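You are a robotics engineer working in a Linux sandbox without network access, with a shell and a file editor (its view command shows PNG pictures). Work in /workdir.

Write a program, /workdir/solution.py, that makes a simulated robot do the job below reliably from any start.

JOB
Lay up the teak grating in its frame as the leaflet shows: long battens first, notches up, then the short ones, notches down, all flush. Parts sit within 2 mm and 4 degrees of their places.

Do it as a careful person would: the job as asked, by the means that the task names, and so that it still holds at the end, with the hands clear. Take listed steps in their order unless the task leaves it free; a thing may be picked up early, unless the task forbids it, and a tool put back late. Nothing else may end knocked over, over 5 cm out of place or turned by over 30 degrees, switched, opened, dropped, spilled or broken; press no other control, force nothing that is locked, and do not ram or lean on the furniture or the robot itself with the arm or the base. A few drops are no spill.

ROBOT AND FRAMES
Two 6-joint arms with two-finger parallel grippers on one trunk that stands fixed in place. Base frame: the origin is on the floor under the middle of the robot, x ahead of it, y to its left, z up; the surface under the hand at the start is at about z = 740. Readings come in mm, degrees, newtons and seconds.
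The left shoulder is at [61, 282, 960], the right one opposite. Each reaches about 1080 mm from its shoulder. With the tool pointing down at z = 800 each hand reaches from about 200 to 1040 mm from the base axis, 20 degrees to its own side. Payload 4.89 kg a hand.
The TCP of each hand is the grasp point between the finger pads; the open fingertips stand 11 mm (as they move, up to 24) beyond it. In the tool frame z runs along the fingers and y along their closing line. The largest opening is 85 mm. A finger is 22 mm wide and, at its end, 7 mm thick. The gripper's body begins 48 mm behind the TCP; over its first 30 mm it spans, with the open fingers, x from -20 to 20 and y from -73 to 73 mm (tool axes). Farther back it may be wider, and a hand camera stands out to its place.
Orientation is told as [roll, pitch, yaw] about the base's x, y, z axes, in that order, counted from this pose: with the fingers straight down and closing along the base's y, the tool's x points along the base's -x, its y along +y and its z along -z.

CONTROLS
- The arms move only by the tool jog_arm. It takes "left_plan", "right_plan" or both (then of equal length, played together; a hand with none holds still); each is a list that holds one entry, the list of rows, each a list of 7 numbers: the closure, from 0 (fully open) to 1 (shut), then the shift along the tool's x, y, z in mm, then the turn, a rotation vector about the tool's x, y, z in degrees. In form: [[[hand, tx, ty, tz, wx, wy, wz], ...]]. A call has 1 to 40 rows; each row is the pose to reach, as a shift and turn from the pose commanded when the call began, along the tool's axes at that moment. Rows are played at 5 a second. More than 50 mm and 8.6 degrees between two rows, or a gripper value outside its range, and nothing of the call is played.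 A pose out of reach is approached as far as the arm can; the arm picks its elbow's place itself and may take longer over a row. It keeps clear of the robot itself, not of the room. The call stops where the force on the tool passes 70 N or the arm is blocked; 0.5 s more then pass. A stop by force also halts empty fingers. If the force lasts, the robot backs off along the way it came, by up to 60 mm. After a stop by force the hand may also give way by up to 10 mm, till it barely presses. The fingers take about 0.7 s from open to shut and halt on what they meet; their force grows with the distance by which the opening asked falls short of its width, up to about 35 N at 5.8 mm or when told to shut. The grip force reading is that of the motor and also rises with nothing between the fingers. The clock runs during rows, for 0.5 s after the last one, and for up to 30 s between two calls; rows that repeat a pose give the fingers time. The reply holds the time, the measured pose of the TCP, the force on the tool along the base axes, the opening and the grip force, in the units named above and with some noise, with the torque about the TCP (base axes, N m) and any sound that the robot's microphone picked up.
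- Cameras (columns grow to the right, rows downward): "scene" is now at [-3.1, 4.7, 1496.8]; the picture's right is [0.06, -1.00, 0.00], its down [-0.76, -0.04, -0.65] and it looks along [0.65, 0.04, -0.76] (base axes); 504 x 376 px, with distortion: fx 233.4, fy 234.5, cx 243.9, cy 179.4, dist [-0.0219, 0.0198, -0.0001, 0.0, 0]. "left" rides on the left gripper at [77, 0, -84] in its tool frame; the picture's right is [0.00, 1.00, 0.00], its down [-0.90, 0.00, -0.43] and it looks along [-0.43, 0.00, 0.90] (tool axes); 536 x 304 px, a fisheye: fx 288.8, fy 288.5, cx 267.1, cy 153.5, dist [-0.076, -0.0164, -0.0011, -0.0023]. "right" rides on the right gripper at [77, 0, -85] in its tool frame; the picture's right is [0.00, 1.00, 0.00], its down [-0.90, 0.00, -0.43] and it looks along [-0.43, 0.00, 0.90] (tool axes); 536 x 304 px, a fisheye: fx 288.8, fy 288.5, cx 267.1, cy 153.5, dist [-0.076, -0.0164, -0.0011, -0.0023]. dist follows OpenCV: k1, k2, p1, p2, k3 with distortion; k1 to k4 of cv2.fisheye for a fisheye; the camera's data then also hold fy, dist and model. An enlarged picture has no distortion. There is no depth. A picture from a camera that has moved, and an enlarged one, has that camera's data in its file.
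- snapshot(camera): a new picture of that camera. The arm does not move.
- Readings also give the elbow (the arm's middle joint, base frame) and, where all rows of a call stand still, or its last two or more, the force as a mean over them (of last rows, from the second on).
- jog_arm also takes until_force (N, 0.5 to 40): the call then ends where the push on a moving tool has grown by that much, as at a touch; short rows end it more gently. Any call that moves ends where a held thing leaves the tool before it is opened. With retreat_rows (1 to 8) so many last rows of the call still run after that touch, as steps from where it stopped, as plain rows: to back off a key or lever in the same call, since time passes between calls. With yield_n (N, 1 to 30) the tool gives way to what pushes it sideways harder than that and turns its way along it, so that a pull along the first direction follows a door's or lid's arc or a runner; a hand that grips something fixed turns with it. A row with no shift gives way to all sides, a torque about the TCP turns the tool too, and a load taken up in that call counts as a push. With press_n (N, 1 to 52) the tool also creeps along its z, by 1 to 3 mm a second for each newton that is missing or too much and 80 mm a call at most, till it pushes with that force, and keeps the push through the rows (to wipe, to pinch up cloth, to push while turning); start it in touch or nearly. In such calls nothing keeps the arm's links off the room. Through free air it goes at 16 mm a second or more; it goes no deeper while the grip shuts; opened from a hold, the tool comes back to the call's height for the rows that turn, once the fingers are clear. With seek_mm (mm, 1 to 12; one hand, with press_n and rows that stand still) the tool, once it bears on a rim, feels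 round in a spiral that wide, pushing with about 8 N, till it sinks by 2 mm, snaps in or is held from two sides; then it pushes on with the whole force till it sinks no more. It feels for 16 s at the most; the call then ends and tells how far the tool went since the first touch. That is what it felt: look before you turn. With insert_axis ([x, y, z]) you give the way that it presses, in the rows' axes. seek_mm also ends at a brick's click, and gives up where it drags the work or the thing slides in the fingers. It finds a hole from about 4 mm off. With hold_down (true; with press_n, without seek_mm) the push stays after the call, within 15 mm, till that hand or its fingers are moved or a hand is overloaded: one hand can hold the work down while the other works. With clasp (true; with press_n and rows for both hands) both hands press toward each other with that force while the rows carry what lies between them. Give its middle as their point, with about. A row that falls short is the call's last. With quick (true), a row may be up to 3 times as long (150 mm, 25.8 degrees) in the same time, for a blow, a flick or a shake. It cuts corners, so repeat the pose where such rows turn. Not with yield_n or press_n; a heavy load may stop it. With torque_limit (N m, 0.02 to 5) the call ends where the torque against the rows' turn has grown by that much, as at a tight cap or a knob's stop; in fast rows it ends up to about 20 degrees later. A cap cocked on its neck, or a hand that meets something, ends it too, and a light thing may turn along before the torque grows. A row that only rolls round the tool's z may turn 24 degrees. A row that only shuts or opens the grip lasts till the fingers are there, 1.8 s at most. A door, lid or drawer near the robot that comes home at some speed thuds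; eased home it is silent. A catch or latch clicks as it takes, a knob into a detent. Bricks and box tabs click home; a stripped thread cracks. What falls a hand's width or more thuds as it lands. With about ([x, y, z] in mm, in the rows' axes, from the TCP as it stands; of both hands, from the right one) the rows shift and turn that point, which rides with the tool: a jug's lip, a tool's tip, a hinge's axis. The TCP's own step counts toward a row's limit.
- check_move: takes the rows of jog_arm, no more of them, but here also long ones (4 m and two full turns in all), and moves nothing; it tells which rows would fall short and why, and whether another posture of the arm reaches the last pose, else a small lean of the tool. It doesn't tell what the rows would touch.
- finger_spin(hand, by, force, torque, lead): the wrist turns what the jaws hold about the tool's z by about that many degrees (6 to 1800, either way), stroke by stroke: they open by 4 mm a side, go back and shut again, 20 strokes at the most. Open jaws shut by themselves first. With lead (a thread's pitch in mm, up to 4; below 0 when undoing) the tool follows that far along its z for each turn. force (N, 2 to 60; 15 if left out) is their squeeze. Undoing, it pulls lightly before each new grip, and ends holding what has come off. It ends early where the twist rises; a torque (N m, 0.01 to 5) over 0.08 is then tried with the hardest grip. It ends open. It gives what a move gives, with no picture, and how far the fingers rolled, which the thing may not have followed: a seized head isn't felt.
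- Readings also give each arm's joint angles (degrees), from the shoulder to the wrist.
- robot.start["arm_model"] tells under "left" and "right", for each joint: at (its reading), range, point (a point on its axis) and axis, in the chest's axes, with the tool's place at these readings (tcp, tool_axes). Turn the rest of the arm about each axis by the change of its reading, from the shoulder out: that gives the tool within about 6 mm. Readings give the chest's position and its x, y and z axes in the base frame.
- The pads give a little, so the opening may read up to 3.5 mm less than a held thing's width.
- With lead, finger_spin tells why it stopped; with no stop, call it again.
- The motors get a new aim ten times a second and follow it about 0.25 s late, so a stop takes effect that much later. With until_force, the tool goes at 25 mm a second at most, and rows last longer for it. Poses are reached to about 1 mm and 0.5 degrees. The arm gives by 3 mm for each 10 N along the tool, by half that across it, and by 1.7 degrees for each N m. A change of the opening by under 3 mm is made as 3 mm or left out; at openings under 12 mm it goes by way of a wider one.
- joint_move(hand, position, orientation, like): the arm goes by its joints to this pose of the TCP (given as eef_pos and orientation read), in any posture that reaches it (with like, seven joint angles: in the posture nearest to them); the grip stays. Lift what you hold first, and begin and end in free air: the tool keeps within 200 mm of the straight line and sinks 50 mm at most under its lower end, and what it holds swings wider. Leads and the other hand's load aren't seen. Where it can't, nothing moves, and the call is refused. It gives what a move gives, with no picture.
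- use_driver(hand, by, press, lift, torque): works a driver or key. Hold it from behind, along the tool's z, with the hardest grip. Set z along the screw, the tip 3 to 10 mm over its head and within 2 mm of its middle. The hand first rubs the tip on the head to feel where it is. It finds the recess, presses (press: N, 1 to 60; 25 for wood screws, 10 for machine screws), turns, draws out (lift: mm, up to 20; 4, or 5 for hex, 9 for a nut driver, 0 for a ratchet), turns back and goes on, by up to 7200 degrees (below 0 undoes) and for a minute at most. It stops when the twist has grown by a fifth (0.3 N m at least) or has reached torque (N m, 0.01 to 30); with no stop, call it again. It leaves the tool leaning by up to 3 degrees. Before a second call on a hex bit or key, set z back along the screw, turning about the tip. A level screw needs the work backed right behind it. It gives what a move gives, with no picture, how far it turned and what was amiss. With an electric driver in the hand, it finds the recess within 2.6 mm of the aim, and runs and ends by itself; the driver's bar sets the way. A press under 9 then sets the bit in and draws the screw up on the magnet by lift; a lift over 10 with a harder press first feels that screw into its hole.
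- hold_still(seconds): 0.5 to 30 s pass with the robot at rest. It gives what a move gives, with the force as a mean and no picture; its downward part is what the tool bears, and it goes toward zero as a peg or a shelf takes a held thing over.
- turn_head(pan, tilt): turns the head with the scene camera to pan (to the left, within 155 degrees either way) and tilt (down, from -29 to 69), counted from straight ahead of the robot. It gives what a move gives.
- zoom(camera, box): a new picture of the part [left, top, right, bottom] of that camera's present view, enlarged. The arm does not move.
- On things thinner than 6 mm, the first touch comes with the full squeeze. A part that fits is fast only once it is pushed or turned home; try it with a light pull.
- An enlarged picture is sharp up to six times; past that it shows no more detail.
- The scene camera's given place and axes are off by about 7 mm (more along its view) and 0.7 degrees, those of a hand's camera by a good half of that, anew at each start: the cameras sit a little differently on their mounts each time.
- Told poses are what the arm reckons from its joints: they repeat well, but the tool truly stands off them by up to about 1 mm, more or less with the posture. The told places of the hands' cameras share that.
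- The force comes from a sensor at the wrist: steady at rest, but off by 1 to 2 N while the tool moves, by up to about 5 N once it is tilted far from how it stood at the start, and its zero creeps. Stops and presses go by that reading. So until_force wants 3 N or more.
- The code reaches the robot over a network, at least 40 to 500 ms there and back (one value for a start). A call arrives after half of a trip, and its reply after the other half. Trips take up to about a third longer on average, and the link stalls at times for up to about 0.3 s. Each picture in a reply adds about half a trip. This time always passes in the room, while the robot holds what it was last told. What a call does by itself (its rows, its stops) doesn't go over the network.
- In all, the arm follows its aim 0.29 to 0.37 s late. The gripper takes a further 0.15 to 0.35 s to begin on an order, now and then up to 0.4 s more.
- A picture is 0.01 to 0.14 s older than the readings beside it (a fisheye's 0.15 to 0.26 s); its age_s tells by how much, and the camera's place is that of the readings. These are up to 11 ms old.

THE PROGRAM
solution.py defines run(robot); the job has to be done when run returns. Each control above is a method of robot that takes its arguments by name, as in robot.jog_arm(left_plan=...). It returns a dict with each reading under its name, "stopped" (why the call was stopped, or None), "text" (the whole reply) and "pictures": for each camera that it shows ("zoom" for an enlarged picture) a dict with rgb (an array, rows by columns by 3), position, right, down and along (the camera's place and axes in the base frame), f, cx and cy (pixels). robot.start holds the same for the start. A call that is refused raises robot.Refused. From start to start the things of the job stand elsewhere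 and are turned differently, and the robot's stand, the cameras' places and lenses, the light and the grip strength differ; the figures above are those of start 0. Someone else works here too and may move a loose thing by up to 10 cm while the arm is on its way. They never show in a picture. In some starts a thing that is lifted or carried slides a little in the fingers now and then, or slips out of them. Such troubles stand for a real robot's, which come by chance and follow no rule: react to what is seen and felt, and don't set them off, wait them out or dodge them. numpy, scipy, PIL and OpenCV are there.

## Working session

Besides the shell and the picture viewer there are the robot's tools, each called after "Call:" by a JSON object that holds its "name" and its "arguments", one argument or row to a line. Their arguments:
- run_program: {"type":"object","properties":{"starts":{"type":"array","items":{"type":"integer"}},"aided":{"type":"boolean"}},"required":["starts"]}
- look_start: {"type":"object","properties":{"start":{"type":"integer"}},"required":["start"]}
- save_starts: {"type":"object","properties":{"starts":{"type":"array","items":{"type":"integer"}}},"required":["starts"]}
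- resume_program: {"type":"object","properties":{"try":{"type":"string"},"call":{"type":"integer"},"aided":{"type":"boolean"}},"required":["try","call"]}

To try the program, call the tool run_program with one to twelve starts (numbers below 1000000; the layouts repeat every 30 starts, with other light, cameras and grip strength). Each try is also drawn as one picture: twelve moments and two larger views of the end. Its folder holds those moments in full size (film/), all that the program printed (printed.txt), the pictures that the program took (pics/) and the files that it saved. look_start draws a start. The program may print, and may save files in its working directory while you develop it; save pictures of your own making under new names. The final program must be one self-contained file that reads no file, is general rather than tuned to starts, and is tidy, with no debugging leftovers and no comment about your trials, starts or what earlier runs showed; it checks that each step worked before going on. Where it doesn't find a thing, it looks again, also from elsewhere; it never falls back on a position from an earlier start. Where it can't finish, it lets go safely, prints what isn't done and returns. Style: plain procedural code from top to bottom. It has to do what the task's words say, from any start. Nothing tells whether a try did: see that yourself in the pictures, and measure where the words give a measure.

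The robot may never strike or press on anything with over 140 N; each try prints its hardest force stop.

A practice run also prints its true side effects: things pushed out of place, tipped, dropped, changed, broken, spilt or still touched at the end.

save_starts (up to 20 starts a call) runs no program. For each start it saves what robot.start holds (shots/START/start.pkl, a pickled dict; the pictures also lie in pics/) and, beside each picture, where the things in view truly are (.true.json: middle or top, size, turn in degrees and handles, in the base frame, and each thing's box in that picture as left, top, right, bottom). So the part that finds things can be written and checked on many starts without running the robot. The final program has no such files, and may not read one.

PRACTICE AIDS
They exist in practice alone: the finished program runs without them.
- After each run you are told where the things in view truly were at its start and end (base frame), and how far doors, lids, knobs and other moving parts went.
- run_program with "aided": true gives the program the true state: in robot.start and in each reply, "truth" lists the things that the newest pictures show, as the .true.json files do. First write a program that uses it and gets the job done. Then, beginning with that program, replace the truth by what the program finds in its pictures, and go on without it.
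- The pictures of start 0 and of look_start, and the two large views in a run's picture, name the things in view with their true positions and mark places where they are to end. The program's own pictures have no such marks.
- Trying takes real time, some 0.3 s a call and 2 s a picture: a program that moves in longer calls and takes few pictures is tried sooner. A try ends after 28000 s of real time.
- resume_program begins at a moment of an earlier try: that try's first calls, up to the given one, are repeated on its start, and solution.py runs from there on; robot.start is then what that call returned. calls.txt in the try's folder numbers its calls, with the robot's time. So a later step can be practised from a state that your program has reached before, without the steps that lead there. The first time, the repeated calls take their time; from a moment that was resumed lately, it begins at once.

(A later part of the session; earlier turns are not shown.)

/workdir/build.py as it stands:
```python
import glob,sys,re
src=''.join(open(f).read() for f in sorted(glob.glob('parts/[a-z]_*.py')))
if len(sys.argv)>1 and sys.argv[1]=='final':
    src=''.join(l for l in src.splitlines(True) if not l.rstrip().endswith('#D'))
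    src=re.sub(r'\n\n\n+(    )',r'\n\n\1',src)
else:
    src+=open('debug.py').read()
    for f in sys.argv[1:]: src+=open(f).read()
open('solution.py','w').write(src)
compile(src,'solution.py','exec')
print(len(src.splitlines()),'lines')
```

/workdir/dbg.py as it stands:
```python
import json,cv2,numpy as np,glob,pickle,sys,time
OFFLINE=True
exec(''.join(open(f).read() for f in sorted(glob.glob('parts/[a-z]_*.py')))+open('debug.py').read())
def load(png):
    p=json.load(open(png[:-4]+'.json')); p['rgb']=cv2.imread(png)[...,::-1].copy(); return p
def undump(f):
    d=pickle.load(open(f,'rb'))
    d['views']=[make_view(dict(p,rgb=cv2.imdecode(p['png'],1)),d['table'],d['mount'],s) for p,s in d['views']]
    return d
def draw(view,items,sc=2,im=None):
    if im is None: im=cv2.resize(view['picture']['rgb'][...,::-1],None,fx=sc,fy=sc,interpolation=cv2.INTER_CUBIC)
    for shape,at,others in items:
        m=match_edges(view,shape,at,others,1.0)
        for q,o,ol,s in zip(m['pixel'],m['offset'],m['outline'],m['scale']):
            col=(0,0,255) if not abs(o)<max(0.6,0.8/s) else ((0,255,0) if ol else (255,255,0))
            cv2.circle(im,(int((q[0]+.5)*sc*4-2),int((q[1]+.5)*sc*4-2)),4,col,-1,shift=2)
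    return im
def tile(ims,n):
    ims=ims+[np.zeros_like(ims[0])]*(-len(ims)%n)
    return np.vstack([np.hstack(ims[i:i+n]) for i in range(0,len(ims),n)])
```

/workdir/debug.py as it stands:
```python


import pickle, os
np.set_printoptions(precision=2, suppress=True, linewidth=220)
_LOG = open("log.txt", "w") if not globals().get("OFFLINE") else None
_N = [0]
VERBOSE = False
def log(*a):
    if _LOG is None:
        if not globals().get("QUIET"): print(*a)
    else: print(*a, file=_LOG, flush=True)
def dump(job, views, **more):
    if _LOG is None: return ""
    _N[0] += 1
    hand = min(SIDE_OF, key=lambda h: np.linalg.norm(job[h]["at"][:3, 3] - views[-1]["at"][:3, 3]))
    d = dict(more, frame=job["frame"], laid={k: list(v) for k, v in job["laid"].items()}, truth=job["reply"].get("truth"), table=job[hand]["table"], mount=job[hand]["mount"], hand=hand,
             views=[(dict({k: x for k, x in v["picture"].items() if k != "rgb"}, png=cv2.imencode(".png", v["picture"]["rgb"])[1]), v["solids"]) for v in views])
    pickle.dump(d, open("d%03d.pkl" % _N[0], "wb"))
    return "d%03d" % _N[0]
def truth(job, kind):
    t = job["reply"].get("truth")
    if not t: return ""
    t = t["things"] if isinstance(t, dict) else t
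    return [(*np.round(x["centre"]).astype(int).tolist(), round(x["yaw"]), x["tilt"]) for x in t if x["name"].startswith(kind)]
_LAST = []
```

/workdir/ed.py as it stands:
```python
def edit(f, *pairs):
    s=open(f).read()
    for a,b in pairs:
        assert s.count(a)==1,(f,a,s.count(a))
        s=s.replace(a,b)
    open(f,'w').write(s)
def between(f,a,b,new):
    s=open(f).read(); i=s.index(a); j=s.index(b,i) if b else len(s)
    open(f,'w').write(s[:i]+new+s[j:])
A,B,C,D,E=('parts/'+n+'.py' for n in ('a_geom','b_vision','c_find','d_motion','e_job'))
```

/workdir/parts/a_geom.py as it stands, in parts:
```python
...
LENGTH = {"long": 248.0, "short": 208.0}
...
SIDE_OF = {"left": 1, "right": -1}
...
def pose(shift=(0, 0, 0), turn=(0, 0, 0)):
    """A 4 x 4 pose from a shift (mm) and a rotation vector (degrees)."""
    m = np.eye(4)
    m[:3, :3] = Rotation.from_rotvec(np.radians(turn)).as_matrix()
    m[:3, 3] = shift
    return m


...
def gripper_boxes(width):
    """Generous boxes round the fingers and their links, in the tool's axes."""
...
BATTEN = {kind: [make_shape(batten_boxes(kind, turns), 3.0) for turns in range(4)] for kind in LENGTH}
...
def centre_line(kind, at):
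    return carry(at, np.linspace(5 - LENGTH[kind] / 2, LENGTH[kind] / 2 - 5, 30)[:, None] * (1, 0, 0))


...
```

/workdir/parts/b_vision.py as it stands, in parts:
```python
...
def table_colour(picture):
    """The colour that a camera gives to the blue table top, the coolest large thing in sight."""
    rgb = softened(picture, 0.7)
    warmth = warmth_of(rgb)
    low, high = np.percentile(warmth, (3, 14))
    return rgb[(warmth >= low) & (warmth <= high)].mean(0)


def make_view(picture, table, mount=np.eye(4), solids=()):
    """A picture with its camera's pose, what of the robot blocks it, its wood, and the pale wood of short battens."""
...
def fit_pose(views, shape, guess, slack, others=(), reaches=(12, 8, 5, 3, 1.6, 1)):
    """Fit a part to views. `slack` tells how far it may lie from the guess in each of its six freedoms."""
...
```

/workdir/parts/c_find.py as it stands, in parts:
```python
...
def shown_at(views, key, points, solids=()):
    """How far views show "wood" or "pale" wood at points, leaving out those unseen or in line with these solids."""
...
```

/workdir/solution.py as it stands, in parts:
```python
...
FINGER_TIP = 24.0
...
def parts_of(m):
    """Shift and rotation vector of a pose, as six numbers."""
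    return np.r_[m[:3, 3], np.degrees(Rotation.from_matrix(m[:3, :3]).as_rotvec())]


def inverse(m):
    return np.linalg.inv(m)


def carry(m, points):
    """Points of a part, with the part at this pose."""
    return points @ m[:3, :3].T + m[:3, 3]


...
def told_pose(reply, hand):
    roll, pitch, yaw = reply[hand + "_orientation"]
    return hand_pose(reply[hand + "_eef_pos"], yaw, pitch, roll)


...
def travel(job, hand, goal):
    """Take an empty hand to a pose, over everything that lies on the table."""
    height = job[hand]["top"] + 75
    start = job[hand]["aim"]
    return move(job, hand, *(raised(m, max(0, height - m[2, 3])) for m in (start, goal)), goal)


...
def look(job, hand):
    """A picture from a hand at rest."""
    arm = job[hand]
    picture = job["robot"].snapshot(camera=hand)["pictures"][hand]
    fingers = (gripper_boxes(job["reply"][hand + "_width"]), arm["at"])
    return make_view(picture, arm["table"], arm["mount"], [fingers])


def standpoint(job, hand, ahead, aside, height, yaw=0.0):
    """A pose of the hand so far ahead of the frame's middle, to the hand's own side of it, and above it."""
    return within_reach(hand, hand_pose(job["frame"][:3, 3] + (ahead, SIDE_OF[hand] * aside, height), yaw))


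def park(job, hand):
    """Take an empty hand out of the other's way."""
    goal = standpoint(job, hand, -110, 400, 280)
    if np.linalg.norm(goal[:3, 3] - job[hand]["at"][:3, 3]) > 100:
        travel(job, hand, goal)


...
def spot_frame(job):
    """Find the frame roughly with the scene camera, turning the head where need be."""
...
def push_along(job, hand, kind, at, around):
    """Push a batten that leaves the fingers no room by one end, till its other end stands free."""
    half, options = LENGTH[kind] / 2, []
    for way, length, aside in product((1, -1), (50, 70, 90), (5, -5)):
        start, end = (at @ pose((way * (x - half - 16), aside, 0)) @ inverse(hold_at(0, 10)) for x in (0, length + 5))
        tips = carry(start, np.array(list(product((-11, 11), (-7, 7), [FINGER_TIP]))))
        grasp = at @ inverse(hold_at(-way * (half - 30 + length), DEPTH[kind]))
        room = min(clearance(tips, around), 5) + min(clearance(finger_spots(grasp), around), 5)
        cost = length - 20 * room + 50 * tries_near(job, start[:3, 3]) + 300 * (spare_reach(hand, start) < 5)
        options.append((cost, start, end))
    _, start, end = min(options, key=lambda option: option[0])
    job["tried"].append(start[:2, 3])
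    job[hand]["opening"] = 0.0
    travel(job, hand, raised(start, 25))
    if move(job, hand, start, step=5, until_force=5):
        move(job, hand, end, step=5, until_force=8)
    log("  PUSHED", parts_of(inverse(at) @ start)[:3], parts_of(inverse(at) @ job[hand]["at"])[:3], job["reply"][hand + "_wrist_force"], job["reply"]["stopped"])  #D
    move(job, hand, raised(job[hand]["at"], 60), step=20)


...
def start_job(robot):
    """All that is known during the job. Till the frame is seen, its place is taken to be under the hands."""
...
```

```bash
cd /workdir && cat > e7.py <<'EOF'
exec(open('ed.py').read())
edit(E,
('''        tips = carry(start, np.array(list(product((-11, 11), (-7, 7), [FINGER_TIP]))))
''','''        tips = np.vstack([carry(m, np.array(list(product((-11, 11), (-7, 7), [FINGER_TIP])))) for m in (start, end)])
'''))
EOF
python e7.py; python build.py final; awk 'length>120' solution.py; cp solution.py final_v5.py
cat > exp5.py <<'EOF'


def run(robot):
    job = start_job(robot); spot_frame(job)
    hand = "right"; park(job, "left")
    def twice(tag):
        a = robot.snapshot(camera=hand); robot.hold_still(seconds=1.0); b = robot.snapshot(camera=hand)
        g = [cv2.cvtColor(r["pictures"][hand]["rgb"], cv2.COLOR_RGB2GRAY)[:180] for r in (a, b)]
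        p = cv2.goodFeaturesToTrack(g[0], 200, 0.02, 6); q, ok, _ = cv2.calcOpticalFlowPyrLK(g[0], g[1], p, None)
        f = np.linalg.norm((q - p)[:, 0], axis=1)
        print(tag, "flow px", np.percentile(f, (50, 85)).round(2), "pose change", parts_of(inverse(told_pose(a, hand)) @ told_pose(b, hand)).round(2), a["pictures"][hand].get("age_s"))
    for n in range(3):
        travel(job, hand, standpoint(job, hand, -20 + 40 * n, 230, 100, 30 * n)); twice("low")
        for ahead, aside in ((60, 70), (-110, 70), (-110, 370)):
            travel(job, hand, standpoint(job, hand, ahead, aside, 350)); twice("high %d %d" % (ahead, aside))
EOF
python build.py exp5.py
```

```text
1217 lines
1283 lines
```

Call:
{"name": "run_program", "arguments": {
  "starts": [139],
  "aided": true
}}

```text
start 139: the program crashed; ended at 7 s after 5 calls; force stops 0; side effects: none; picture: runs/027_start139/film.png
truly, at the start (base frame, mm): grating frame middle [569.0, 44.0, 754.0], turned -98.0 degrees; long batten middle [515.0, 403.0, 748.0], turned -102.0 degrees; long batten middle [585.0, 351.0, 748.0], turned -85.0 degrees; long batten middle [671.0, 360.0, 748.0], turned -89.0 degrees; long batten middle [729.0, 387.0, 748.0], turned -97.0 degrees; short batten middle [605.0, -155.0, 748.0], turned 4.0 degrees; short batten middle [553.0, -211.0, 748.0], turned 1.0 degrees; short batten middle [658.0, -260.0, 748.0], turned -5.0 degrees; short batten middle [528.0, -330.0, 748.0], turned 17.0 degrees; short batten middle [565.0, -449.0, 748.0], turned -2.0 degrees; leaflet middle [887.0, -315.0, 873.0], turned -88.0 degrees; leaflet middle [871.0, 350.0, 873.0], turned 90.0 degrees
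truly, at the end (base frame, mm): grating frame middle [569.0, 44.0, 754.0], turned -98.0 degrees; long batten middle [515.0, 403.0, 748.0], turned -102.0 degrees; long batten middle [585.0, 351.0, 748.0], turned -85.0 degrees; long batten middle [671.0, 360.0, 748.0], turned -89.0 degrees; long batten middle [729.0, 387.0, 748.0], turned -97.0 degrees; short batten middle [605.0, -155.0, 748.0], turned 4.0 degrees; short batten middle [553.0, -211.0, 748.0], turned 1.0 degrees; short batten middle [658.0, -260.0, 748.0], turned -5.0 degrees; short batten middle [528.0, -330.0, 748.0], turned 17.0 degrees; short batten middle [565.0, -449.0, 748.0], turned -2.0 degrees; leaflet middle [887.0, -315.0, 873.0], turned -88.0 degrees
Traceback (most recent call last):
  File "solution.py", line 1281, in run
    travel(job, hand, standpoint(job, hand, -20 + 40 * n, 230, 100, 30 * n)); twice("low")
                                                                              ~~~~~^^^^^^^
  File "solution.py", line 1279, in twice
    print(tag, "flow px", np.percentile(f, (50, 85)).round(2), "pose change", parts_of(inverse(told_pose(a, hand)) @ told_pose(b, hand)).round(2), a["pictures"][hand].get("age_s"))
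                                                                                               ~~~~~~~~~^^^^^^^^^
  File "solution.py", line 610, in told_pose
    roll, pitch, yaw = reply[hand + "_orientation"]
                       ~~~~~^^^^^^^^^^^^^^^^^^^^^^^
KeyError: 'right_orientation'
```

```bash
cd /workdir && python - <<'EOF'
s=open('exp5.py').read()
s=s.replace('parts_of(inverse(told_pose(a, hand)) @ told_pose(b, hand)).round(2)','parts_of(inverse(make_view(a["pictures"][hand], job[hand]["table"])["told"]) @ make_view(b["pictures"][hand], job[hand]["table"])["told"]).round(2)')
open('exp5.py','w').write(s)
EOF
python build.py exp5.py
```

```text
1283 lines
```

Call:
{"name": "run_program", "arguments": {
  "starts": [139],
  "aided": true
}}

```text
start 139: the program ran to its end; ended at 56 s after 49 calls; force stops 0; side effects: none; picture: runs/028_start139/film.png
truly, at the start (base frame, mm): grating frame middle [569.0, 44.0, 754.0], turned -98.0 degrees; long batten middle [515.0, 403.0, 748.0], turned -102.0 degrees; long batten middle [585.0, 351.0, 748.0], turned -85.0 degrees; long batten middle [671.0, 360.0, 748.0], turned -89.0 degrees; long batten middle [729.0, 387.0, 748.0], turned -97.0 degrees; short batten middle [605.0, -155.0, 748.0], turned 4.0 degrees; short batten middle [553.0, -211.0, 748.0], turned 1.0 degrees; short batten middle [658.0, -260.0, 748.0], turned -5.0 degrees; short batten middle [528.0, -330.0, 748.0], turned 17.0 degrees; short batten middle [565.0, -449.0, 748.0], turned -2.0 degrees; leaflet middle [887.0, -315.0, 873.0], turned -88.0 degrees; leaflet middle [871.0, 350.0, 873.0], turned 90.0 degrees
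truly, at the end (base frame, mm): grating frame middle [569.0, 44.0, 754.0], turned -98.0 degrees; long batten middle [515.0, 403.0, 748.0], turned -102.0 degrees; long batten middle [585.0, 351.0, 748.0], turned -85.0 degrees; long batten middle [671.0, 360.0, 748.0], turned -89.0 degrees; long batten middle [729.0, 387.0, 748.0], turned -97.0 degrees; short batten middle [605.0, -155.0, 748.0], turned 4.0 degrees; short batten middle [553.0, -211.0, 748.0], turned 1.0 degrees; short batten middle [658.0, -260.0, 748.0], turned -5.0 degrees; short batten middle [528.0, -330.0, 748.0], turned 17.0 degrees; short batten middle [565.0, -449.0, 748.0], turned -2.0 degrees
low flow px [0.62 1.28] pose change [-0.1   0.04 -0.09  0.01  0.01  0.  ] 0.226
high 60 70 flow px [0.5  1.61] pose change [-0.2  -0.09 -0.04 -0.01  0.01  0.  ] 0.22
high -110 70 flow px [0.29 0.8 ] pose change [-0.    0.13 -0.05  0.01  0.   -0.01] 0.244
high -110 370 flow px [0.53 4.37] pose change [ 0.1   0.09  0.04 -0.   -0.02 -0.  ] 0.238
low flow px [1.34 1.6 ] pose change [-0.09 -0.   -0.11 -0.03 -0.01 -0.01] 0.219
high 60 70 flow px [0.2  0.33] pose change [-0.2  -0.13  0.05 -0.01  0.02 -0.02] 0.212
high -110 70 flow px [0.43 1.64] pose change [-0.    0.09  0.04  0.02  0.    0.  ] 0.227
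high -110 370 flow px [0.46 0.72] pose change [ 0.1   0.    0.    0.   -0.01 -0.  ] 0.241
low flow px [0.44 1.85] pose change [-0.14  0.05 -0.2   0.   -0.01  0.01] 0.212
high 60 70 flow px [0.38 0.78] pose change [-0.1   0.09  0.04 -0.01  0.02 -0.03] 0.229
high -110 70 flow px [0.64 9.43] pose change [-0.    0.    0.    0.01  0.   -0.02] 0.241
high -110 370 flow px [0.5  2.11] pose change [ 0.2  -0.    0.    0.   -0.02 -0.01] 0.225
```

```bash
cd /workdir && cat > exp5.py <<'EOF'


def run(robot):
    job = start_job(robot); spot_frame(job)
    hand = "right"; park(job, "left")
    def diff(a, b):
        g = [cv2.GaussianBlur(cv2.cvtColor(r["pictures"][hand]["rgb"], cv2.COLOR_RGB2GRAY)[:170, 60:480].astype(np.float32), (0, 0), 1.5) for r in (a, b)]
        w = cv2.findTransformECC(g[0], g[1], np.eye(2, 3, dtype=np.float32), cv2.MOTION_AFFINE)[1]
        P = np.array([[40, 40, 1], [380, 40, 1], [210, 130, 1.0]])
        return np.linalg.norm(P @ w.T - P[:, :2], axis=1).max().round(2)
    def thrice(tag):
        a = robot.snapshot(camera=hand); robot.hold_still(seconds=1.0); b = robot.snapshot(camera=hand); c = robot.snapshot(camera=hand)
        print(tag, "first", diff(a, b), "control", diff(b, c))
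    for n in range(3):
        travel(job, hand, standpoint(job, hand, 20, 230, 100, 30)); thrice("low")
        for ahead, aside in ((60, 70), (-110, 70), (-110, 370)):
            travel(job, hand, standpoint(job, hand, ahead, aside, 350))
            if n == 2: robot.hold_still(seconds=0.5)
            thrice("high %d %d" % (ahead, aside))
EOF
python build.py exp5.py
```

```text
1287 lines
```

Call:
{"name": "run_program", "arguments": {
  "starts": [139],
  "aided": true
}}

```text
start 139: the program ran to its end; ended at 63 s after 64 calls; force stops 0; side effects: none; picture: runs/029_start139/film.png
truly, at the start (base frame, mm): grating frame middle [569.0, 44.0, 754.0], turned -98.0 degrees; long batten middle [515.0, 403.0, 748.0], turned -102.0 degrees; long batten middle [585.0, 351.0, 748.0], turned -85.0 degrees; long batten middle [671.0, 360.0, 748.0], turned -89.0 degrees; long batten middle [729.0, 387.0, 748.0], turned -97.0 degrees; short batten middle [605.0, -155.0, 748.0], turned 4.0 degrees; short batten middle [553.0, -211.0, 748.0], turned 1.0 degrees; short batten middle [658.0, -260.0, 748.0], turned -5.0 degrees; short batten middle [528.0, -330.0, 748.0], turned 17.0 degrees; short batten middle [565.0, -449.0, 748.0], turned -2.0 degrees; leaflet middle [887.0, -315.0, 873.0], turned -88.0 degrees; leaflet middle [871.0, 350.0, 873.0], turned 90.0 degrees
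truly, at the end (base frame, mm): grating frame middle [569.0, 44.0, 754.0], turned -98.0 degrees; long batten middle [515.0, 403.0, 748.0], turned -102.0 degrees; long batten middle [585.0, 351.0, 748.0], turned -85.0 degrees; long batten middle [671.0, 360.0, 748.0], turned -89.0 degrees; long batten middle [729.0, 387.0, 748.0], turned -97.0 degrees; short batten middle [605.0, -155.0, 748.0], turned 4.0 degrees; short batten middle [553.0, -211.0, 748.0], turned 1.0 degrees; short batten middle [658.0, -260.0, 748.0], turned -5.0 degrees; short batten middle [528.0, -330.0, 748.0], turned 17.0 degrees; short batten middle [565.0, -449.0, 748.0], turned -2.0 degrees
low first 0.65 control 0.02
high 60 70 first 0.1 control 0.05
high -110 70 first 0.35 control 0.03
high -110 370 first 0.58 control 0.04
low first 0.35 control 0.08
high 60 70 first 0.41 control 0.03
high -110 70 first 0.35 control 0.06
high -110 370 first 0.41 control 0.05
low first 0.22 control 0.06
high 60 70 first 0.03 control 0.02
high -110 70 first 0.07 control 0.04
high -110 370 first 0.05 control 0.06
```

```bash
cd /workdir && cat > e8.py <<'EOF'
exec(open('ed.py').read())
edit(D,
('''    """A picture from a hand at rest."""
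    arm = job[hand]
''','''    """A picture from a hand, once it has come to rest."""
    arm = job[hand]
    job["reply"] = job["robot"].hold_still(seconds=0.5)
    arm["at"] = told_pose(job["reply"], hand)
'''))
EOF
python e8.py; python build.py final; awk 'length>120' solution.py; grep -nE "log\(|dump\(|_LAST|VERBOSE|#D|truth|open\(" solution.py; python -m pyflakes solution.py 2>/dev/null; cp solution.py final_v5.py; sed -n '/^def shown_at/,/^# -* moving and looking/p' solution.py; sed -n '/^def finger_spots/,/^# -* carrying a batten/p' solution.py; sed -n '/^def handle_one/,/^def check_laid/p' solution.py
```

```text
1219 lines
419:    light = np.log(softened(view["picture"], 0.8)[..., 0] + 20)
def shown_at(views, key, points, solids=()):
    """How far views show "wood" or "pale" wood at points, leaving out those unseen or in line with these solids."""
    values = []
    for view in views:
        pixels, seen = project(view, points)
        seen &= ~hidden(view["at"][:3, 3], points, view["solids"] + list(solids), 1.5)
        values.extend(sample(view[key], pixels)[seen])
    return np.array(values)


def buried(kind, at, solids):
    """What share of a batten's length runs through these solids."""
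    line = centre_line(kind, at) + (0, 0, 2)
    return np.any([inside(boxes, carry(inverse(m), line)) for boxes, m in solids], 0).mean()


def can_lie(views, kind, at, others, table):
    """Whether a batten could lie so: not in the table or other wood, with its colour up to its ends and no farther."""
    line = centre_line(kind, at)
    pale = shown_at(views, "pale", line)
    if line[:, 2].min() < table + 3 or buried(kind, at, others) > 0.05 or len(pale) == 0:
        return False
    if pale.mean() < 0.2 if kind == "short" else pale.mean() > 0.5:
        return False
    if any((shown_at(views, "wood", end) < 0.5).sum() > len(views) / 2 for end in (line[:2], line[-2:])):
        return False
    known = [(bulk(boxes) + [[-4], [4]], m) for boxes, m in others]
    onward = np.arange(2, 9)[:, None] * (line[1] - line[0])
    beyond = [shown_at(views, "wood", points, known) for points in (line[0] - onward, line[-1] + onward)]
    beyond = np.concatenate(beyond)
    return len(beyond) < 2 * len(onward) or beyond.min() < 0.5


def fit_batten(views, kind, guess, others, table):
    """Fit a batten to views; it may have rolled by quarter turns, or be wedged askew. Gives None if none fits."""
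    def refit(at, turns, shift):
        fit = fit_pose(views, BATTEN[kind][turns], at @ pose(shift), (3, 2, 2, 5, 1, 1), others, (2, 1.2))
        return dict(fit, turns=turns)

    def try_shifts(at, shifts):
        for shift in shifts:
            if at[2, 3] > table + 3 and not any(min(fit["edges"], fit["cross"]) > 0.72 for fit in fits):
                fits.extend(refit(at, turns, shift) for turns in range(4))
        fits.sort(key=lambda fit: -fit["merit"])

    fits = []
    for wedged in (0, 45):
        rolled = guess @ pose(turn=(wedged, 0, 0))
        rough = fit_pose(views, BATTEN[kind][0], rolled, (8, 6, 6, 5, 3, 3), others, (12, 8, 5, 3))
        try_shifts(rough["at"], [(x, 0, 0) for x in (0, 4, -4, 8, -8, 12, -12, 16, -16, 20)])
    if not fits:
        return None
    # On other wood a batten has little outline, and the rough fit may settle beside it.
    if fits[0]["edges"] > 0.35:
        try_shifts(guess, NUDGES)
        try_shifts(fits[0]["at"], NUDGES)
    # The notches repeat, so the fit may be a whole notch off.
    best = fits[0]
    fits = [best] + [refit(best["at"], best["turns"], (x, 0, 0)) for x in (-PITCH, PITCH)]
    for fit in sorted(fits, key=lambda fit: -fit["merit"]):
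        if fit["edges"] > 0.45 and fit["cross"] > 0.25 and can_lie(views, kind, fit["at"], others, table):
            at, roll = unrolled(fit["at"])
            sure = fit["edges"] > 0.55 and fit["cross"] > 0.45
            return {"at": at, "turns": fit["turns"], "askew": abs(roll) > 12, "sure": sure}
    return None


def solids_round(job, kind, batten=None):
    """All known wood but this batten."""
    bar = bulk(BATTEN[kind][0]["boxes"])
    return fixed_wood(job) + [(bar, other["at"]) for other in job["loose"] if other is not batten]


def unfound(job, kind):
    """How many battens of this kind are neither laid nor clearly seen."""
    return len(free_lanes(job, kind)) - sum(batten["sure"] for batten in job["loose"])


def note_battens(job, views, kind, middle, table):
    """Add to the loose battens those that views show clearly round a point, however they lie. Gives doubtful ones."""
    known = {"dark": fixed_wood(job, ["long"]), "pale": grating(job, kinds=["short"])}
    parts = [(FRAME, job["frame"])] + [(BATTEN[laid][0], at) for laid in LENGTH for _, at in grating(job, kinds=[laid])]
    views = [dict(view, strange=strange_edges(view, parts)) for view in views]
    heights = table + SIDE / 2 + (MAT + FRAME_HEIGHT) * np.array([0, 0.5, 1])
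    doubtful = []
    for guess in search(views, kind, middle, heights, known, unfound(job, kind) + 8):
        if buried(kind, guess, fixed_wood(job)) > 0.25:
            guess = flat(guess, heights[-1])
        batten = fit_batten(views, kind, guess, solids_round(job, kind), table) if unfound(job, kind) > 0 else None
        if batten is not None:
            (job["loose"] if batten["sure"] else doubtful).append(batten)
    return doubtful


# ---------------------------------------------------------------- moving and looking
def finger_spots(tool):
    """Points where the tips of the open fingers come down."""
    return carry(tool, np.array([(x, side * (STRADDLE / 2 + y), FINGER_TIP)
                                 for x in (-11, 0, 11) for y in (1, 4, 8) for side in (-1, 1)]))


def gap_to_frame(job, kind, batten):
    """How far a batten's centre line stays from the frame, as seen from above."""
    return clearance(centre_line(kind, batten["at"]) - (0, 0, 100), [(bulk(FRAME["boxes"]), job["frame"])])


def on_frame(job, kind, batten):
    return gap_to_frame(job, kind, batten) < SIDE / 2


def can_right(hand, turns):
    """Whether a batten rolled by so many quarter turns gets nearer to upright when this hand passes it on."""
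    return turns != 0 and (turns - SIDE_OF[hand]) % 4 != 2


def tries_near(job, points):
    """How often the fingers were sent to any of these points before."""
    return sum(np.hypot(*(np.atleast_2d(points)[:, :2] - spot).T).min() < 12 for spot in job["tried"])


def choose_grasp(job, kind):
    """The best grasp of a loose batten, as (batten, hand, its pose headed away from the camera, offset).

    Battens that lie on the frame or on others come first, then the nearest, so that little is carried over others.
    """
    options = []
    for batten in job["loose"]:
        around, tries = solids_round(job, kind, batten), tries_near(job, centre_line(kind, batten["at"]))
        away = (batten["at"] - job["frame"])[:3, 3]
        order = (np.hypot(*away[:2]) / 12 - 2 * away[2] + 5 * tries ** 2
                 + (-70 if on_frame(job, kind, batten) else 80 * (not batten["sure"])))
        for hand, sign, (rank, offset) in product(SIDE_OF, (1, -1), enumerate(OFFSETS[kind])):
            at, turns = batten["at"] @ pose(turn=(0, 0, 90 - 90 * sign)), sign * batten["turns"] % 4
            if SIDE_OF[hand] * away[1] < -130 or abs(heading(at)) > 125:
                continue
            hold = hold_for(kind, batten, offset)
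            tool = at @ inverse(hold)
            room = clearance(finger_spots(tool), around)
            wrong_way = turns != 0 and not can_right(hand, turns) and not batten["askew"]
            cost = (order + 8 * rank + 5 * max(0, 5 - room) + 50 * (room < 1) + 30 * wrong_way
                    + 12 * tries_near(job, tool[:3, 3])
                    + 100 * (spare_reach(hand, tool) < 10) + 40 * (not lanes_in_reach(job, hand, kind, hold))
                    + abs(heading(at) + 30 * SIDE_OF[hand]) / 40 + 5 * (hand != HAND_FOR[kind]))
            options.append((cost, batten, hand, at, offset))
    return min(options, key=lambda option: option[0])[1:]


def inspect(job, hand, kind, at, hold, around):
    """Look at a batten from the side and from just above its grasp. Gives it, or None if it can't be taken there."""
    park(job, OTHER[hand])
    job[hand]["opening"] = STRADDLE
    views = []
    for aside, height in ((np.copysign(80, at[1, 0]), 85), (0, 45)):
        travel(job, hand, raised(flat(at, at[2, 3]) @ pose((0, aside, 0)) @ inverse(hold), height))
        views.append(look(job, hand))
    batten = fit_batten(views, kind, at, around, table_height(job, hand))
    if batten is None:
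        return None
    lying = flat(batten["at"], table_height(job, hand) + SIDE / 2)
    batten["on_table"] = np.abs(centre_line(kind, batten["at"]) - centre_line(kind, lying)).max() < 3
    if batten["on_table"]:
        batten["at"] = lying
    itself = bulk(BATTEN[kind][0]["boxes"]) * (1, 1.6, 1), batten["at"]
    known = around + [itself, (bulk(FRAME["boxes"]), job["frame"])]
    in_the_way = (shown_at(views[-1:], "wood", finger_spots(batten["at"] @ inverse(hold)), known) > 0.5).sum()
    return batten if in_the_way < 3 else None


def close_on(job, hand, at, hold):
    """Come down round a batten with care and grip it. Tells whether it is between the fingers."""
    arm, tool = job[hand], at @ inverse(hold)
    opening, arm["hold"] = arm["opening"], hold
    move(job, hand, tool @ pose((0, 0, -22)))
    move(job, hand, tool, step=5, until_force=8)
    if (inverse(arm["at"]) @ tool)[2, 3] < 4:
        grip(job, hand, 0.0)
        if holding(job, hand):
            return True
    let_go(job, hand, opening)
    return False


def let_go(job, hand, opening=STRADDLE):
    """Stop pushing, open the fingers and draw them back."""
    arm = job[hand]
    move(job, hand, arm["at"])
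    grip(job, hand, opening)
    move(job, hand, arm["aim"] @ pose((0, 0, -50)), step=20)


def push_along(job, hand, kind, at, around):
    """Push a batten that leaves the fingers no room by one end, till its other end stands free."""
    half, options = LENGTH[kind] / 2, []
    for way, length, aside in product((1, -1), (50, 70, 90), (5, -5)):
        start, end = (at @ pose((way * (x - half - 16), aside, 0)) @ inverse(hold_at(0, 10)) for x in (0, length + 5))
        tips = np.vstack([carry(m, np.array(list(product((-11, 11), (-7, 7), [FINGER_TIP])))) for m in (start, end)])
        grasp = at @ inverse(hold_at(-way * (half - 30 + length), DEPTH[kind]))
        room = min(clearance(tips, around), 5) + min(clearance(finger_spots(grasp), around), 5)
        cost = length - 20 * room + 50 * tries_near(job, start[:3, 3]) + 300 * (spare_reach(hand, start) < 5)
        options.append((cost, start, end))
    _, start, end = min(options, key=lambda option: option[0])
    job["tried"].append(start[:2, 3])
    job[hand]["opening"] = 0.0
    travel(job, hand, raised(start, 25))
    if move(job, hand, start, step=5, until_force=5):
        move(job, hand, end, step=5, until_force=8)
    move(job, hand, raised(job[hand]["at"], 60), step=20)


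# ---------------------------------------------------------------- carrying a batten
def handle_one(job, kind):
    """Take a loose batten, and lay it or put it where it can be taken better. Tells whether that went as meant."""
    loose, hand, at, offset = choose_grasp(job, kind)
    job["loose"] = [other for other in job["loose"] if other is not loose]
    around, hold = solids_round(job, kind), hold_for(kind, loose, offset)
    job["tried"].append((at @ inverse(hold))[:2, 3])
    batten = inspect(job, hand, kind, at, hold, around)
    if batten is None:
        return False
    lane = lane_holding(job, hand, kind, batten)
    if lane is None:
        hold = hold_for(kind, batten, offset)
        room = clearance(finger_spots(batten["at"] @ inverse(hold)), around)
        job[hand]["opening"] = STRADDLE + (8 if batten["askew"] else np.clip(room - 3, 0, 6))
        if not close_on(job, hand, batten["at"], hold):
            if room < 2 and gap_to_frame(job, kind, batten) > SIDE / 4:
                push_along(job, hand, kind, batten["at"], around)
            return False
        if batten["on_table"]:
            job["vacated"].append(batten["at"])
        crowded = on_frame(job, kind, batten) and any(on_frame(job, kind, other) for other in job["loose"])
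        if batten["askew"] or not batten["sure"]:
            return set_aside(job, hand, kind, 0)
        lane = min(lanes_in_reach(job, hand, kind, hold), default=None)
        if batten["turns"] or offset <= 0 or crowded or lane is None:
            return set_aside(job, hand, kind, batten["turns"])
        if not seat(job, hand, kind, lane):
            set_aside(job, hand, kind, 0)
            return False
    if not press_home(job, hand, kind, lane):
        return False
    job["laid"][kind].append(lane)
    return True


def check_laid(job, kind):
```

Call:
{"name": "save_starts", "arguments": {
  "starts": [1000,1001,1002,1003,1004,1005,1006,1007,1008,1009,1010,1011,1012,1013,1014,1015,1016,1017,1018,1019]
}}

```text
shots/1000: start.pkl, pics/000_scene.true.json, pics/000_right.true.json, pics/000_left.true.json
shots/1001: start.pkl, pics/000_scene.true.json, pics/000_right.true.json, pics/000_left.true.json
shots/1002: start.pkl, pics/000_scene.true.json, pics/000_right.true.json, pics/000_left.true.json
shots/1003: start.pkl, pics/000_scene.true.json, pics/000_right.true.json, pics/000_left.true.json
shots/1004: start.pkl, pics/000_scene.true.json, pics/000_right.true.json, pics/000_left.true.json
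shots/1005: start.pkl, pics/000_scene.true.json, pics/000_right.true.json, pics/000_left.true.json
shots/1006: start.pkl, pics/000_scene.true.json, pics/000_right.true.json, pics/000_left.true.json
shots/1007: start.pkl, pics/000_scene.true.json, pics/000_right.true.json, pics/000_left.true.json
shots/1008: start.pkl, pics/000_scene.true.json, pics/000_right.true.json, pics/000_left.true.json
shots/1009: start.pkl, pics/000_scene.true.json, pics/000_right.true.json, pics/000_left.true.json
shots/1010: start.pkl, pics/000_scene.true.json, pics/000_right.true.json, pics/000_left.true.json
shots/1011: start.pkl, pics/000_scene.true.json, pics/000_right.true.json, pics/000_left.true.json
shots/1012: start.pkl, pics/000_scene.true.json, pics/000_right.true.json, pics/000_left.true.json
shots/1013: start.pkl, pics/000_scene.true.json, pics/000_right.true.json, pics/000_left.true.json
shots/1014: start.pkl, pics/000_scene.true.json, pics/000_right.true.json, pics/000_left.true.json
shots/1015: start.pkl, pics/000_scene.true.json, pics/000_right.true.json, pics/000_left.true.json
shots/1016: start.pkl, pics/000_scene.true.json, pics/000_right.true.json, pics/000_left.true.json
shots/1017: start.pkl, pics/000_scene.true.json, pics/000_right.true.json, pics/000_left.true.json
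shots/1018: start.pkl, pics/000_scene.true.json, pics/000_right.true.json, pics/000_left.true.json
shots/1019: start.pkl, pics/000_scene.true.json, pics/000_right.true.json, pics/000_left.true.json
```

Call:
{"name": "save_starts", "arguments": {
  "starts": [1020,1021,1022,1023,1024,1025,1026,1027,1028,1029,1030,1031,1032,1033,1034,1035,1036,1037,1038,1039]
}}

```text
shots/1020: start.pkl, pics/000_scene.true.json, pics/000_right.true.json, pics/000_left.true.json
shots/1021: start.pkl, pics/000_scene.true.json, pics/000_right.true.json, pics/000_left.true.json
shots/1022: start.pkl, pics/000_scene.true.json, pics/000_right.true.json, pics/000_left.true.json
shots/1023: start.pkl, pics/000_scene.true.json, pics/000_right.true.json, pics/000_left.true.json
shots/1024: start.pkl, pics/000_scene.true.json, pics/000_right.true.json, pics/000_left.true.json
shots/1025: start.pkl, pics/000_scene.true.json, pics/000_right.true.json, pics/000_left.true.json
shots/1026: start.pkl, pics/000_scene.true.json, pics/000_right.true.json, pics/000_left.true.json
shots/1027: start.pkl, pics/000_scene.true.json, pics/000_right.true.json, pics/000_left.true.json
shots/1028: start.pkl, pics/000_scene.true.json, pics/000_right.true.json, pics/000_left.true.json
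shots/1029: start.pkl, pics/000_scene.true.json, pics/000_right.true.json, pics/000_left.true.json
shots/1030: start.pkl, pics/000_scene.true.json, pics/000_right.true.json, pics/000_left.true.json
shots/1031: start.pkl, pics/000_scene.true.json, pics/000_right.true.json, pics/000_left.true.json
shots/1032: start.pkl, pics/000_scene.true.json, pics/000_right.true.json, pics/000_left.true.json
shots/1033: start.pkl, pics/000_scene.true.json, pics/000_right.true.json, pics/000_left.true.json
shots/1034: start.pkl, pics/000_scene.true.json, pics/000_right.true.json, pics/000_left.true.json
shots/1035: start.pkl, pics/000_scene.true.json, pics/000_right.true.json, pics/000_left.true.json
shots/1036: start.pkl, pics/000_scene.true.json, pics/000_right.true.json, pics/000_left.true.json
shots/1037: start.pkl, pics/000_scene.true.json, pics/000_right.true.json, pics/000_left.true.json
shots/1038: start.pkl, pics/000_scene.true.json, pics/000_right.true.json, pics/000_left.true.json
shots/1039: start.pkl, pics/000_scene.true.json, pics/000_right.true.json, pics/000_left.true.json
```

```bash
cd /workdir && ls shots | tr '\n' ' '; ls shots/1000 shots/1000/pics; head -c 700 shots/1000/pics/*right*.true.json; cat t3.py
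```

```text
0 1 10 1000 1001 1002 1003 1004 1005 1006 1007 1008 1009 1010 1011 1012 1013 1014 1015 1016 1017 1018 1019 1020 1021 1022 1023 1024 1025 1026 1027 1028 1029 1030 1031 1032 1033 1034 1035 1036 1037 1038 1039 11 12 13 14 15 16 17 18 19 2 20 21 22 23 24 25 26 27 28 29 3 4 5 6 7 8 9 shots/1000:
pics
start.pkl

shots/1000/pics:
000_left.json
000_left.png
000_left.true.json
000_right.json
000_right.png
000_right.true.json
000_scene.json
000_scene.png
000_scene.true.json
{"time_s": 0.0, "things": [{"name": "grating frame", "centre": [550.0, -36.0, 754.0], "size": [276.0, 236.0, 22.0], "yaw": -94.0, "tilt": 0, "foot_top_z": [743.0, 765.0], "box": [363, -44, 541, 158]}, {"name": "long batten", "centre": [473.0, 277.0, 748.0], "size": [248.0, 16.0, 16.0], "yaw": -91.0, "tilt": 0, "foot_top_z": [740.0, 756.0], "box": [522, 48, 541, 72]}, {"name": "long batten", "centre": [541.0, 284.0, 748.0], "size": [248.0, 16.0, 16.0], "yaw": -92.0, "tilt": 0, "foot_top_z": [740.0, 756.0], "box": [525, 82, 548, 105]}, {"name": "long batten", "centre": [591.0, 264.0, 748.0], "size": [248.0, 16.0, 16.0], "yaw": -92.0, "tilt": 0, "foot_top_z": [740.0, 756.0], "box": [519, 104, 5exec(open('dbg.py').read())
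QUIET=True
for s in range(30):
    T=json.load(open(f'shots/{s}/pics/000_scene.true.json'))['things']
    F=[t for t in T if 'frame' in t['name']][0]
    P=load(f'shots/{s}/pics/000_scene.png')
    job={"frame": pose((0,0,765),(0,0,-45)),"laid":{"long":[],"short":[]}}
    eye, along = np.array(P["position"]), np.array(P["along"])
    out=[]
    log=lambda *a: out.append(a)
    t0=time.time(); ok=frame_in(job,[make_view(P,table_colour(P))],eye+along*(765-eye[2])/along[2],765)
    print(s,ok,round(time.time()-t0,2),job['frame'][:2,3]-F['centre'][:2],round(wrap(heading(job['frame'])-F['yaw'],180),1),[round(float(a[1]),2) for a in out if 'peak' in a[0]],[a[-1] for a in out if 'frame_in' in a[0]])
```

```bash
cd /workdir && cat > t33.py <<'EOF'
exec(open('dbg.py').read())
QUIET=True
rows=[]
for s in list(range(30))+list(range(1000,1040)):
    out={}
    for hand in SIDE_OF:
        P=load(f'shots/{s}/pics/000_{hand}.png'); T=json.load(open(f'shots/{s}/pics/000_{hand}.true.json'))['things']
        r=pickle.load(open(f'shots/{s}/start.pkl','rb'))
        v=make_view(P,table_colour(P),np.eye(4),[(gripper_boxes(85),told_pose(r,hand))])
        for t in T:
            k=t['name'].split()[0]
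            if k in LENGTH and 'batten' in t['name']:
                at=pose(t['centre'],(0,0,t['yaw']))
                if abs(t['centre'][1]-P['position'][1])>330: continue
                f=fit_pose([v],BATTEN[k][0],at,(3,5,1,0.1,0.1,1),(),(8,5,3,1.6))
                p=shown_at([v],'pale',centre_line(k,f['at'])); w=shown_at([v],'wood',centre_line(k,f['at']))
                if len(p)>=12 and f['edges']>0.5: out.setdefault(k,[]).append((p.mean(),w.mean()))
    rows.append((s,out))
for k in LENGTH:
    A=sorted((round(float(p),2),round(float(w),2),s) for s,o in rows for p,w in o.get(k,[]))
    print(k,len(A),'starts',sum(k in o for s,o in rows),'lowest',A[:10],'highest',A[-8:], 'least wood',sorted(A,key=lambda a:a[1])[:5])
EOF
python t33.py; sed -i 's/for s in range(30)/for s in range(1000,1040)/' t3.py; python t3.py | awk '{print $1,$2,$NF}' | tr '\n' ';'
```

```text
long 254 starts 70 lowest [(0.0, 0.85, 1035), (0.0, 0.87, 20), (0.0, 0.93, 5), (0.0, 0.94, 13), (0.0, 0.95, 15), (0.0, 0.96, 3), (0.0, 0.97, 18), (0.0, 0.97, 1000), (0.0, 0.97, 1010), (0.0, 0.97, 1013)] highest [(0.09, 1.0, 3), (0.1, 1.0, 1022), (0.11, 1.0, 1008), (0.12, 1.0, 7), (0.13, 0.99, 15), (0.13, 1.0, 1017), (0.15, 0.99, 1001), (0.15, 1.0, 1003)] least wood [(0.0, 0.85, 1035), (0.0, 0.87, 20), (0.01, 0.91, 15), (0.0, 0.93, 5), (0.0, 0.94, 13)]
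short 338 starts 70 lowest [(0.51, 1.0, 1013), (0.55, 1.0, 1013), (0.62, 1.0, 1032), (0.75, 1.0, 10), (0.76, 1.0, 1012), (0.78, 0.95, 10), (0.78, 1.0, 20), (0.79, 1.0, 1013), (0.79, 1.0, 1032), (0.81, 1.0, 1012)] highest [(1.0, 1.0, 1037), (1.0, 1.0, 1037), (1.0, 1.0, 1038), (1.0, 1.0, 1038), (1.0, 1.0, 1038), (1.0, 1.0, 1039), (1.0, 1.0, 1039), (1.0, 1.0, 1039)] least wood [(0.78, 0.95, 10), (0.95, 0.96, 10), (0.94, 0.97, 10), (0.97, 0.97, 16), (0.97, 0.97, 1031)]
1000 True [np.float64(0.77)];1001 True [np.float64(0.94)];1002 True [np.float64(0.98)];1003 True [np.float64(0.92)];1004 False np.float64(0.4)];1005 True [np.float64(0.9)];1006 True [np.float64(0.94)];1007 True [np.float64(0.94)];1008 True [np.float64(0.9)];1009 True [np.float64(0.91)];1010 True [np.float64(0.93)];1011 True [np.float64(0.93)];1012 True [np.float64(0.89)];1013 True [np.float64(0.93)];1014 True [np.float64(0.93)];1015 True [np.float64(0.94)];1016 True [np.float64(0.95)];1017 True [np.float64(0.9)];1018 True [np.float64(0.94)];1019 True [np.float64(0.87)];1020 True [np.float64(0.93)];1021 True [np.float64(0.95)];1022 True [np.float64(0.93)];1023 True [np.float64(0.87)];1024 True [np.float64(0.94)];1025 True [np.float64(0.94)];1026 True [np.float64(0.96)];1027 True [np.float64(0.81)];1028 True [np.float64(0.96)];1029 True [np.float64(0.68)];1030 True [np.float64(0.94)];1031 True [np.float64(0.9)];1032 True [np.float64(0.94)];1033 True [np.float64(0.94)];1034 True [np.float64(0.94)];1035 True [np.float64(0.73)];1036 True [np.float64(0.93)];1037 True [np.float64(0.95)];1038 True [np.float64(0.9)];1039 True [np.float64(0.84)];
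```

```bash
cd /workdir && python t3.py | grep -E "^(1004|1029|1035|1000) "; python - <<'EOF'
import cv2,numpy as np
ims=[cv2.resize(cv2.imread(f'shots/{s}/pics/000_scene.png')[60:330,80:440],None,fx=2,fy=2,interpolation=cv2.INTER_CUBIC) for s in (1004,1029,1035,1000)]
cv2.imwrite('view/m.png',np.vstack([np.hstack(ims[:2]),np.hstack(ims[2:])]))
EOF
```

```text
1000 True 0.28 [ 8.12 -1.26] -0.9 [0.82, 0.56, 0.55] [np.float64(0.77)]
1004 False 0.42 [-508.  -75.] 47.0 [0.85, 0.49, 0.44] [np.float64(0.48), np.float64(0.41), np.float64(0.4)]
1029 True 0.28 [  2.45 -10.23] -1.0 [0.87, 0.55, 0.43] [np.float64(0.68)]
1035 True 0.29 [-20.52   6.17] 0.1 [0.98, 0.65, 0.56] [np.float64(0.73)]
```

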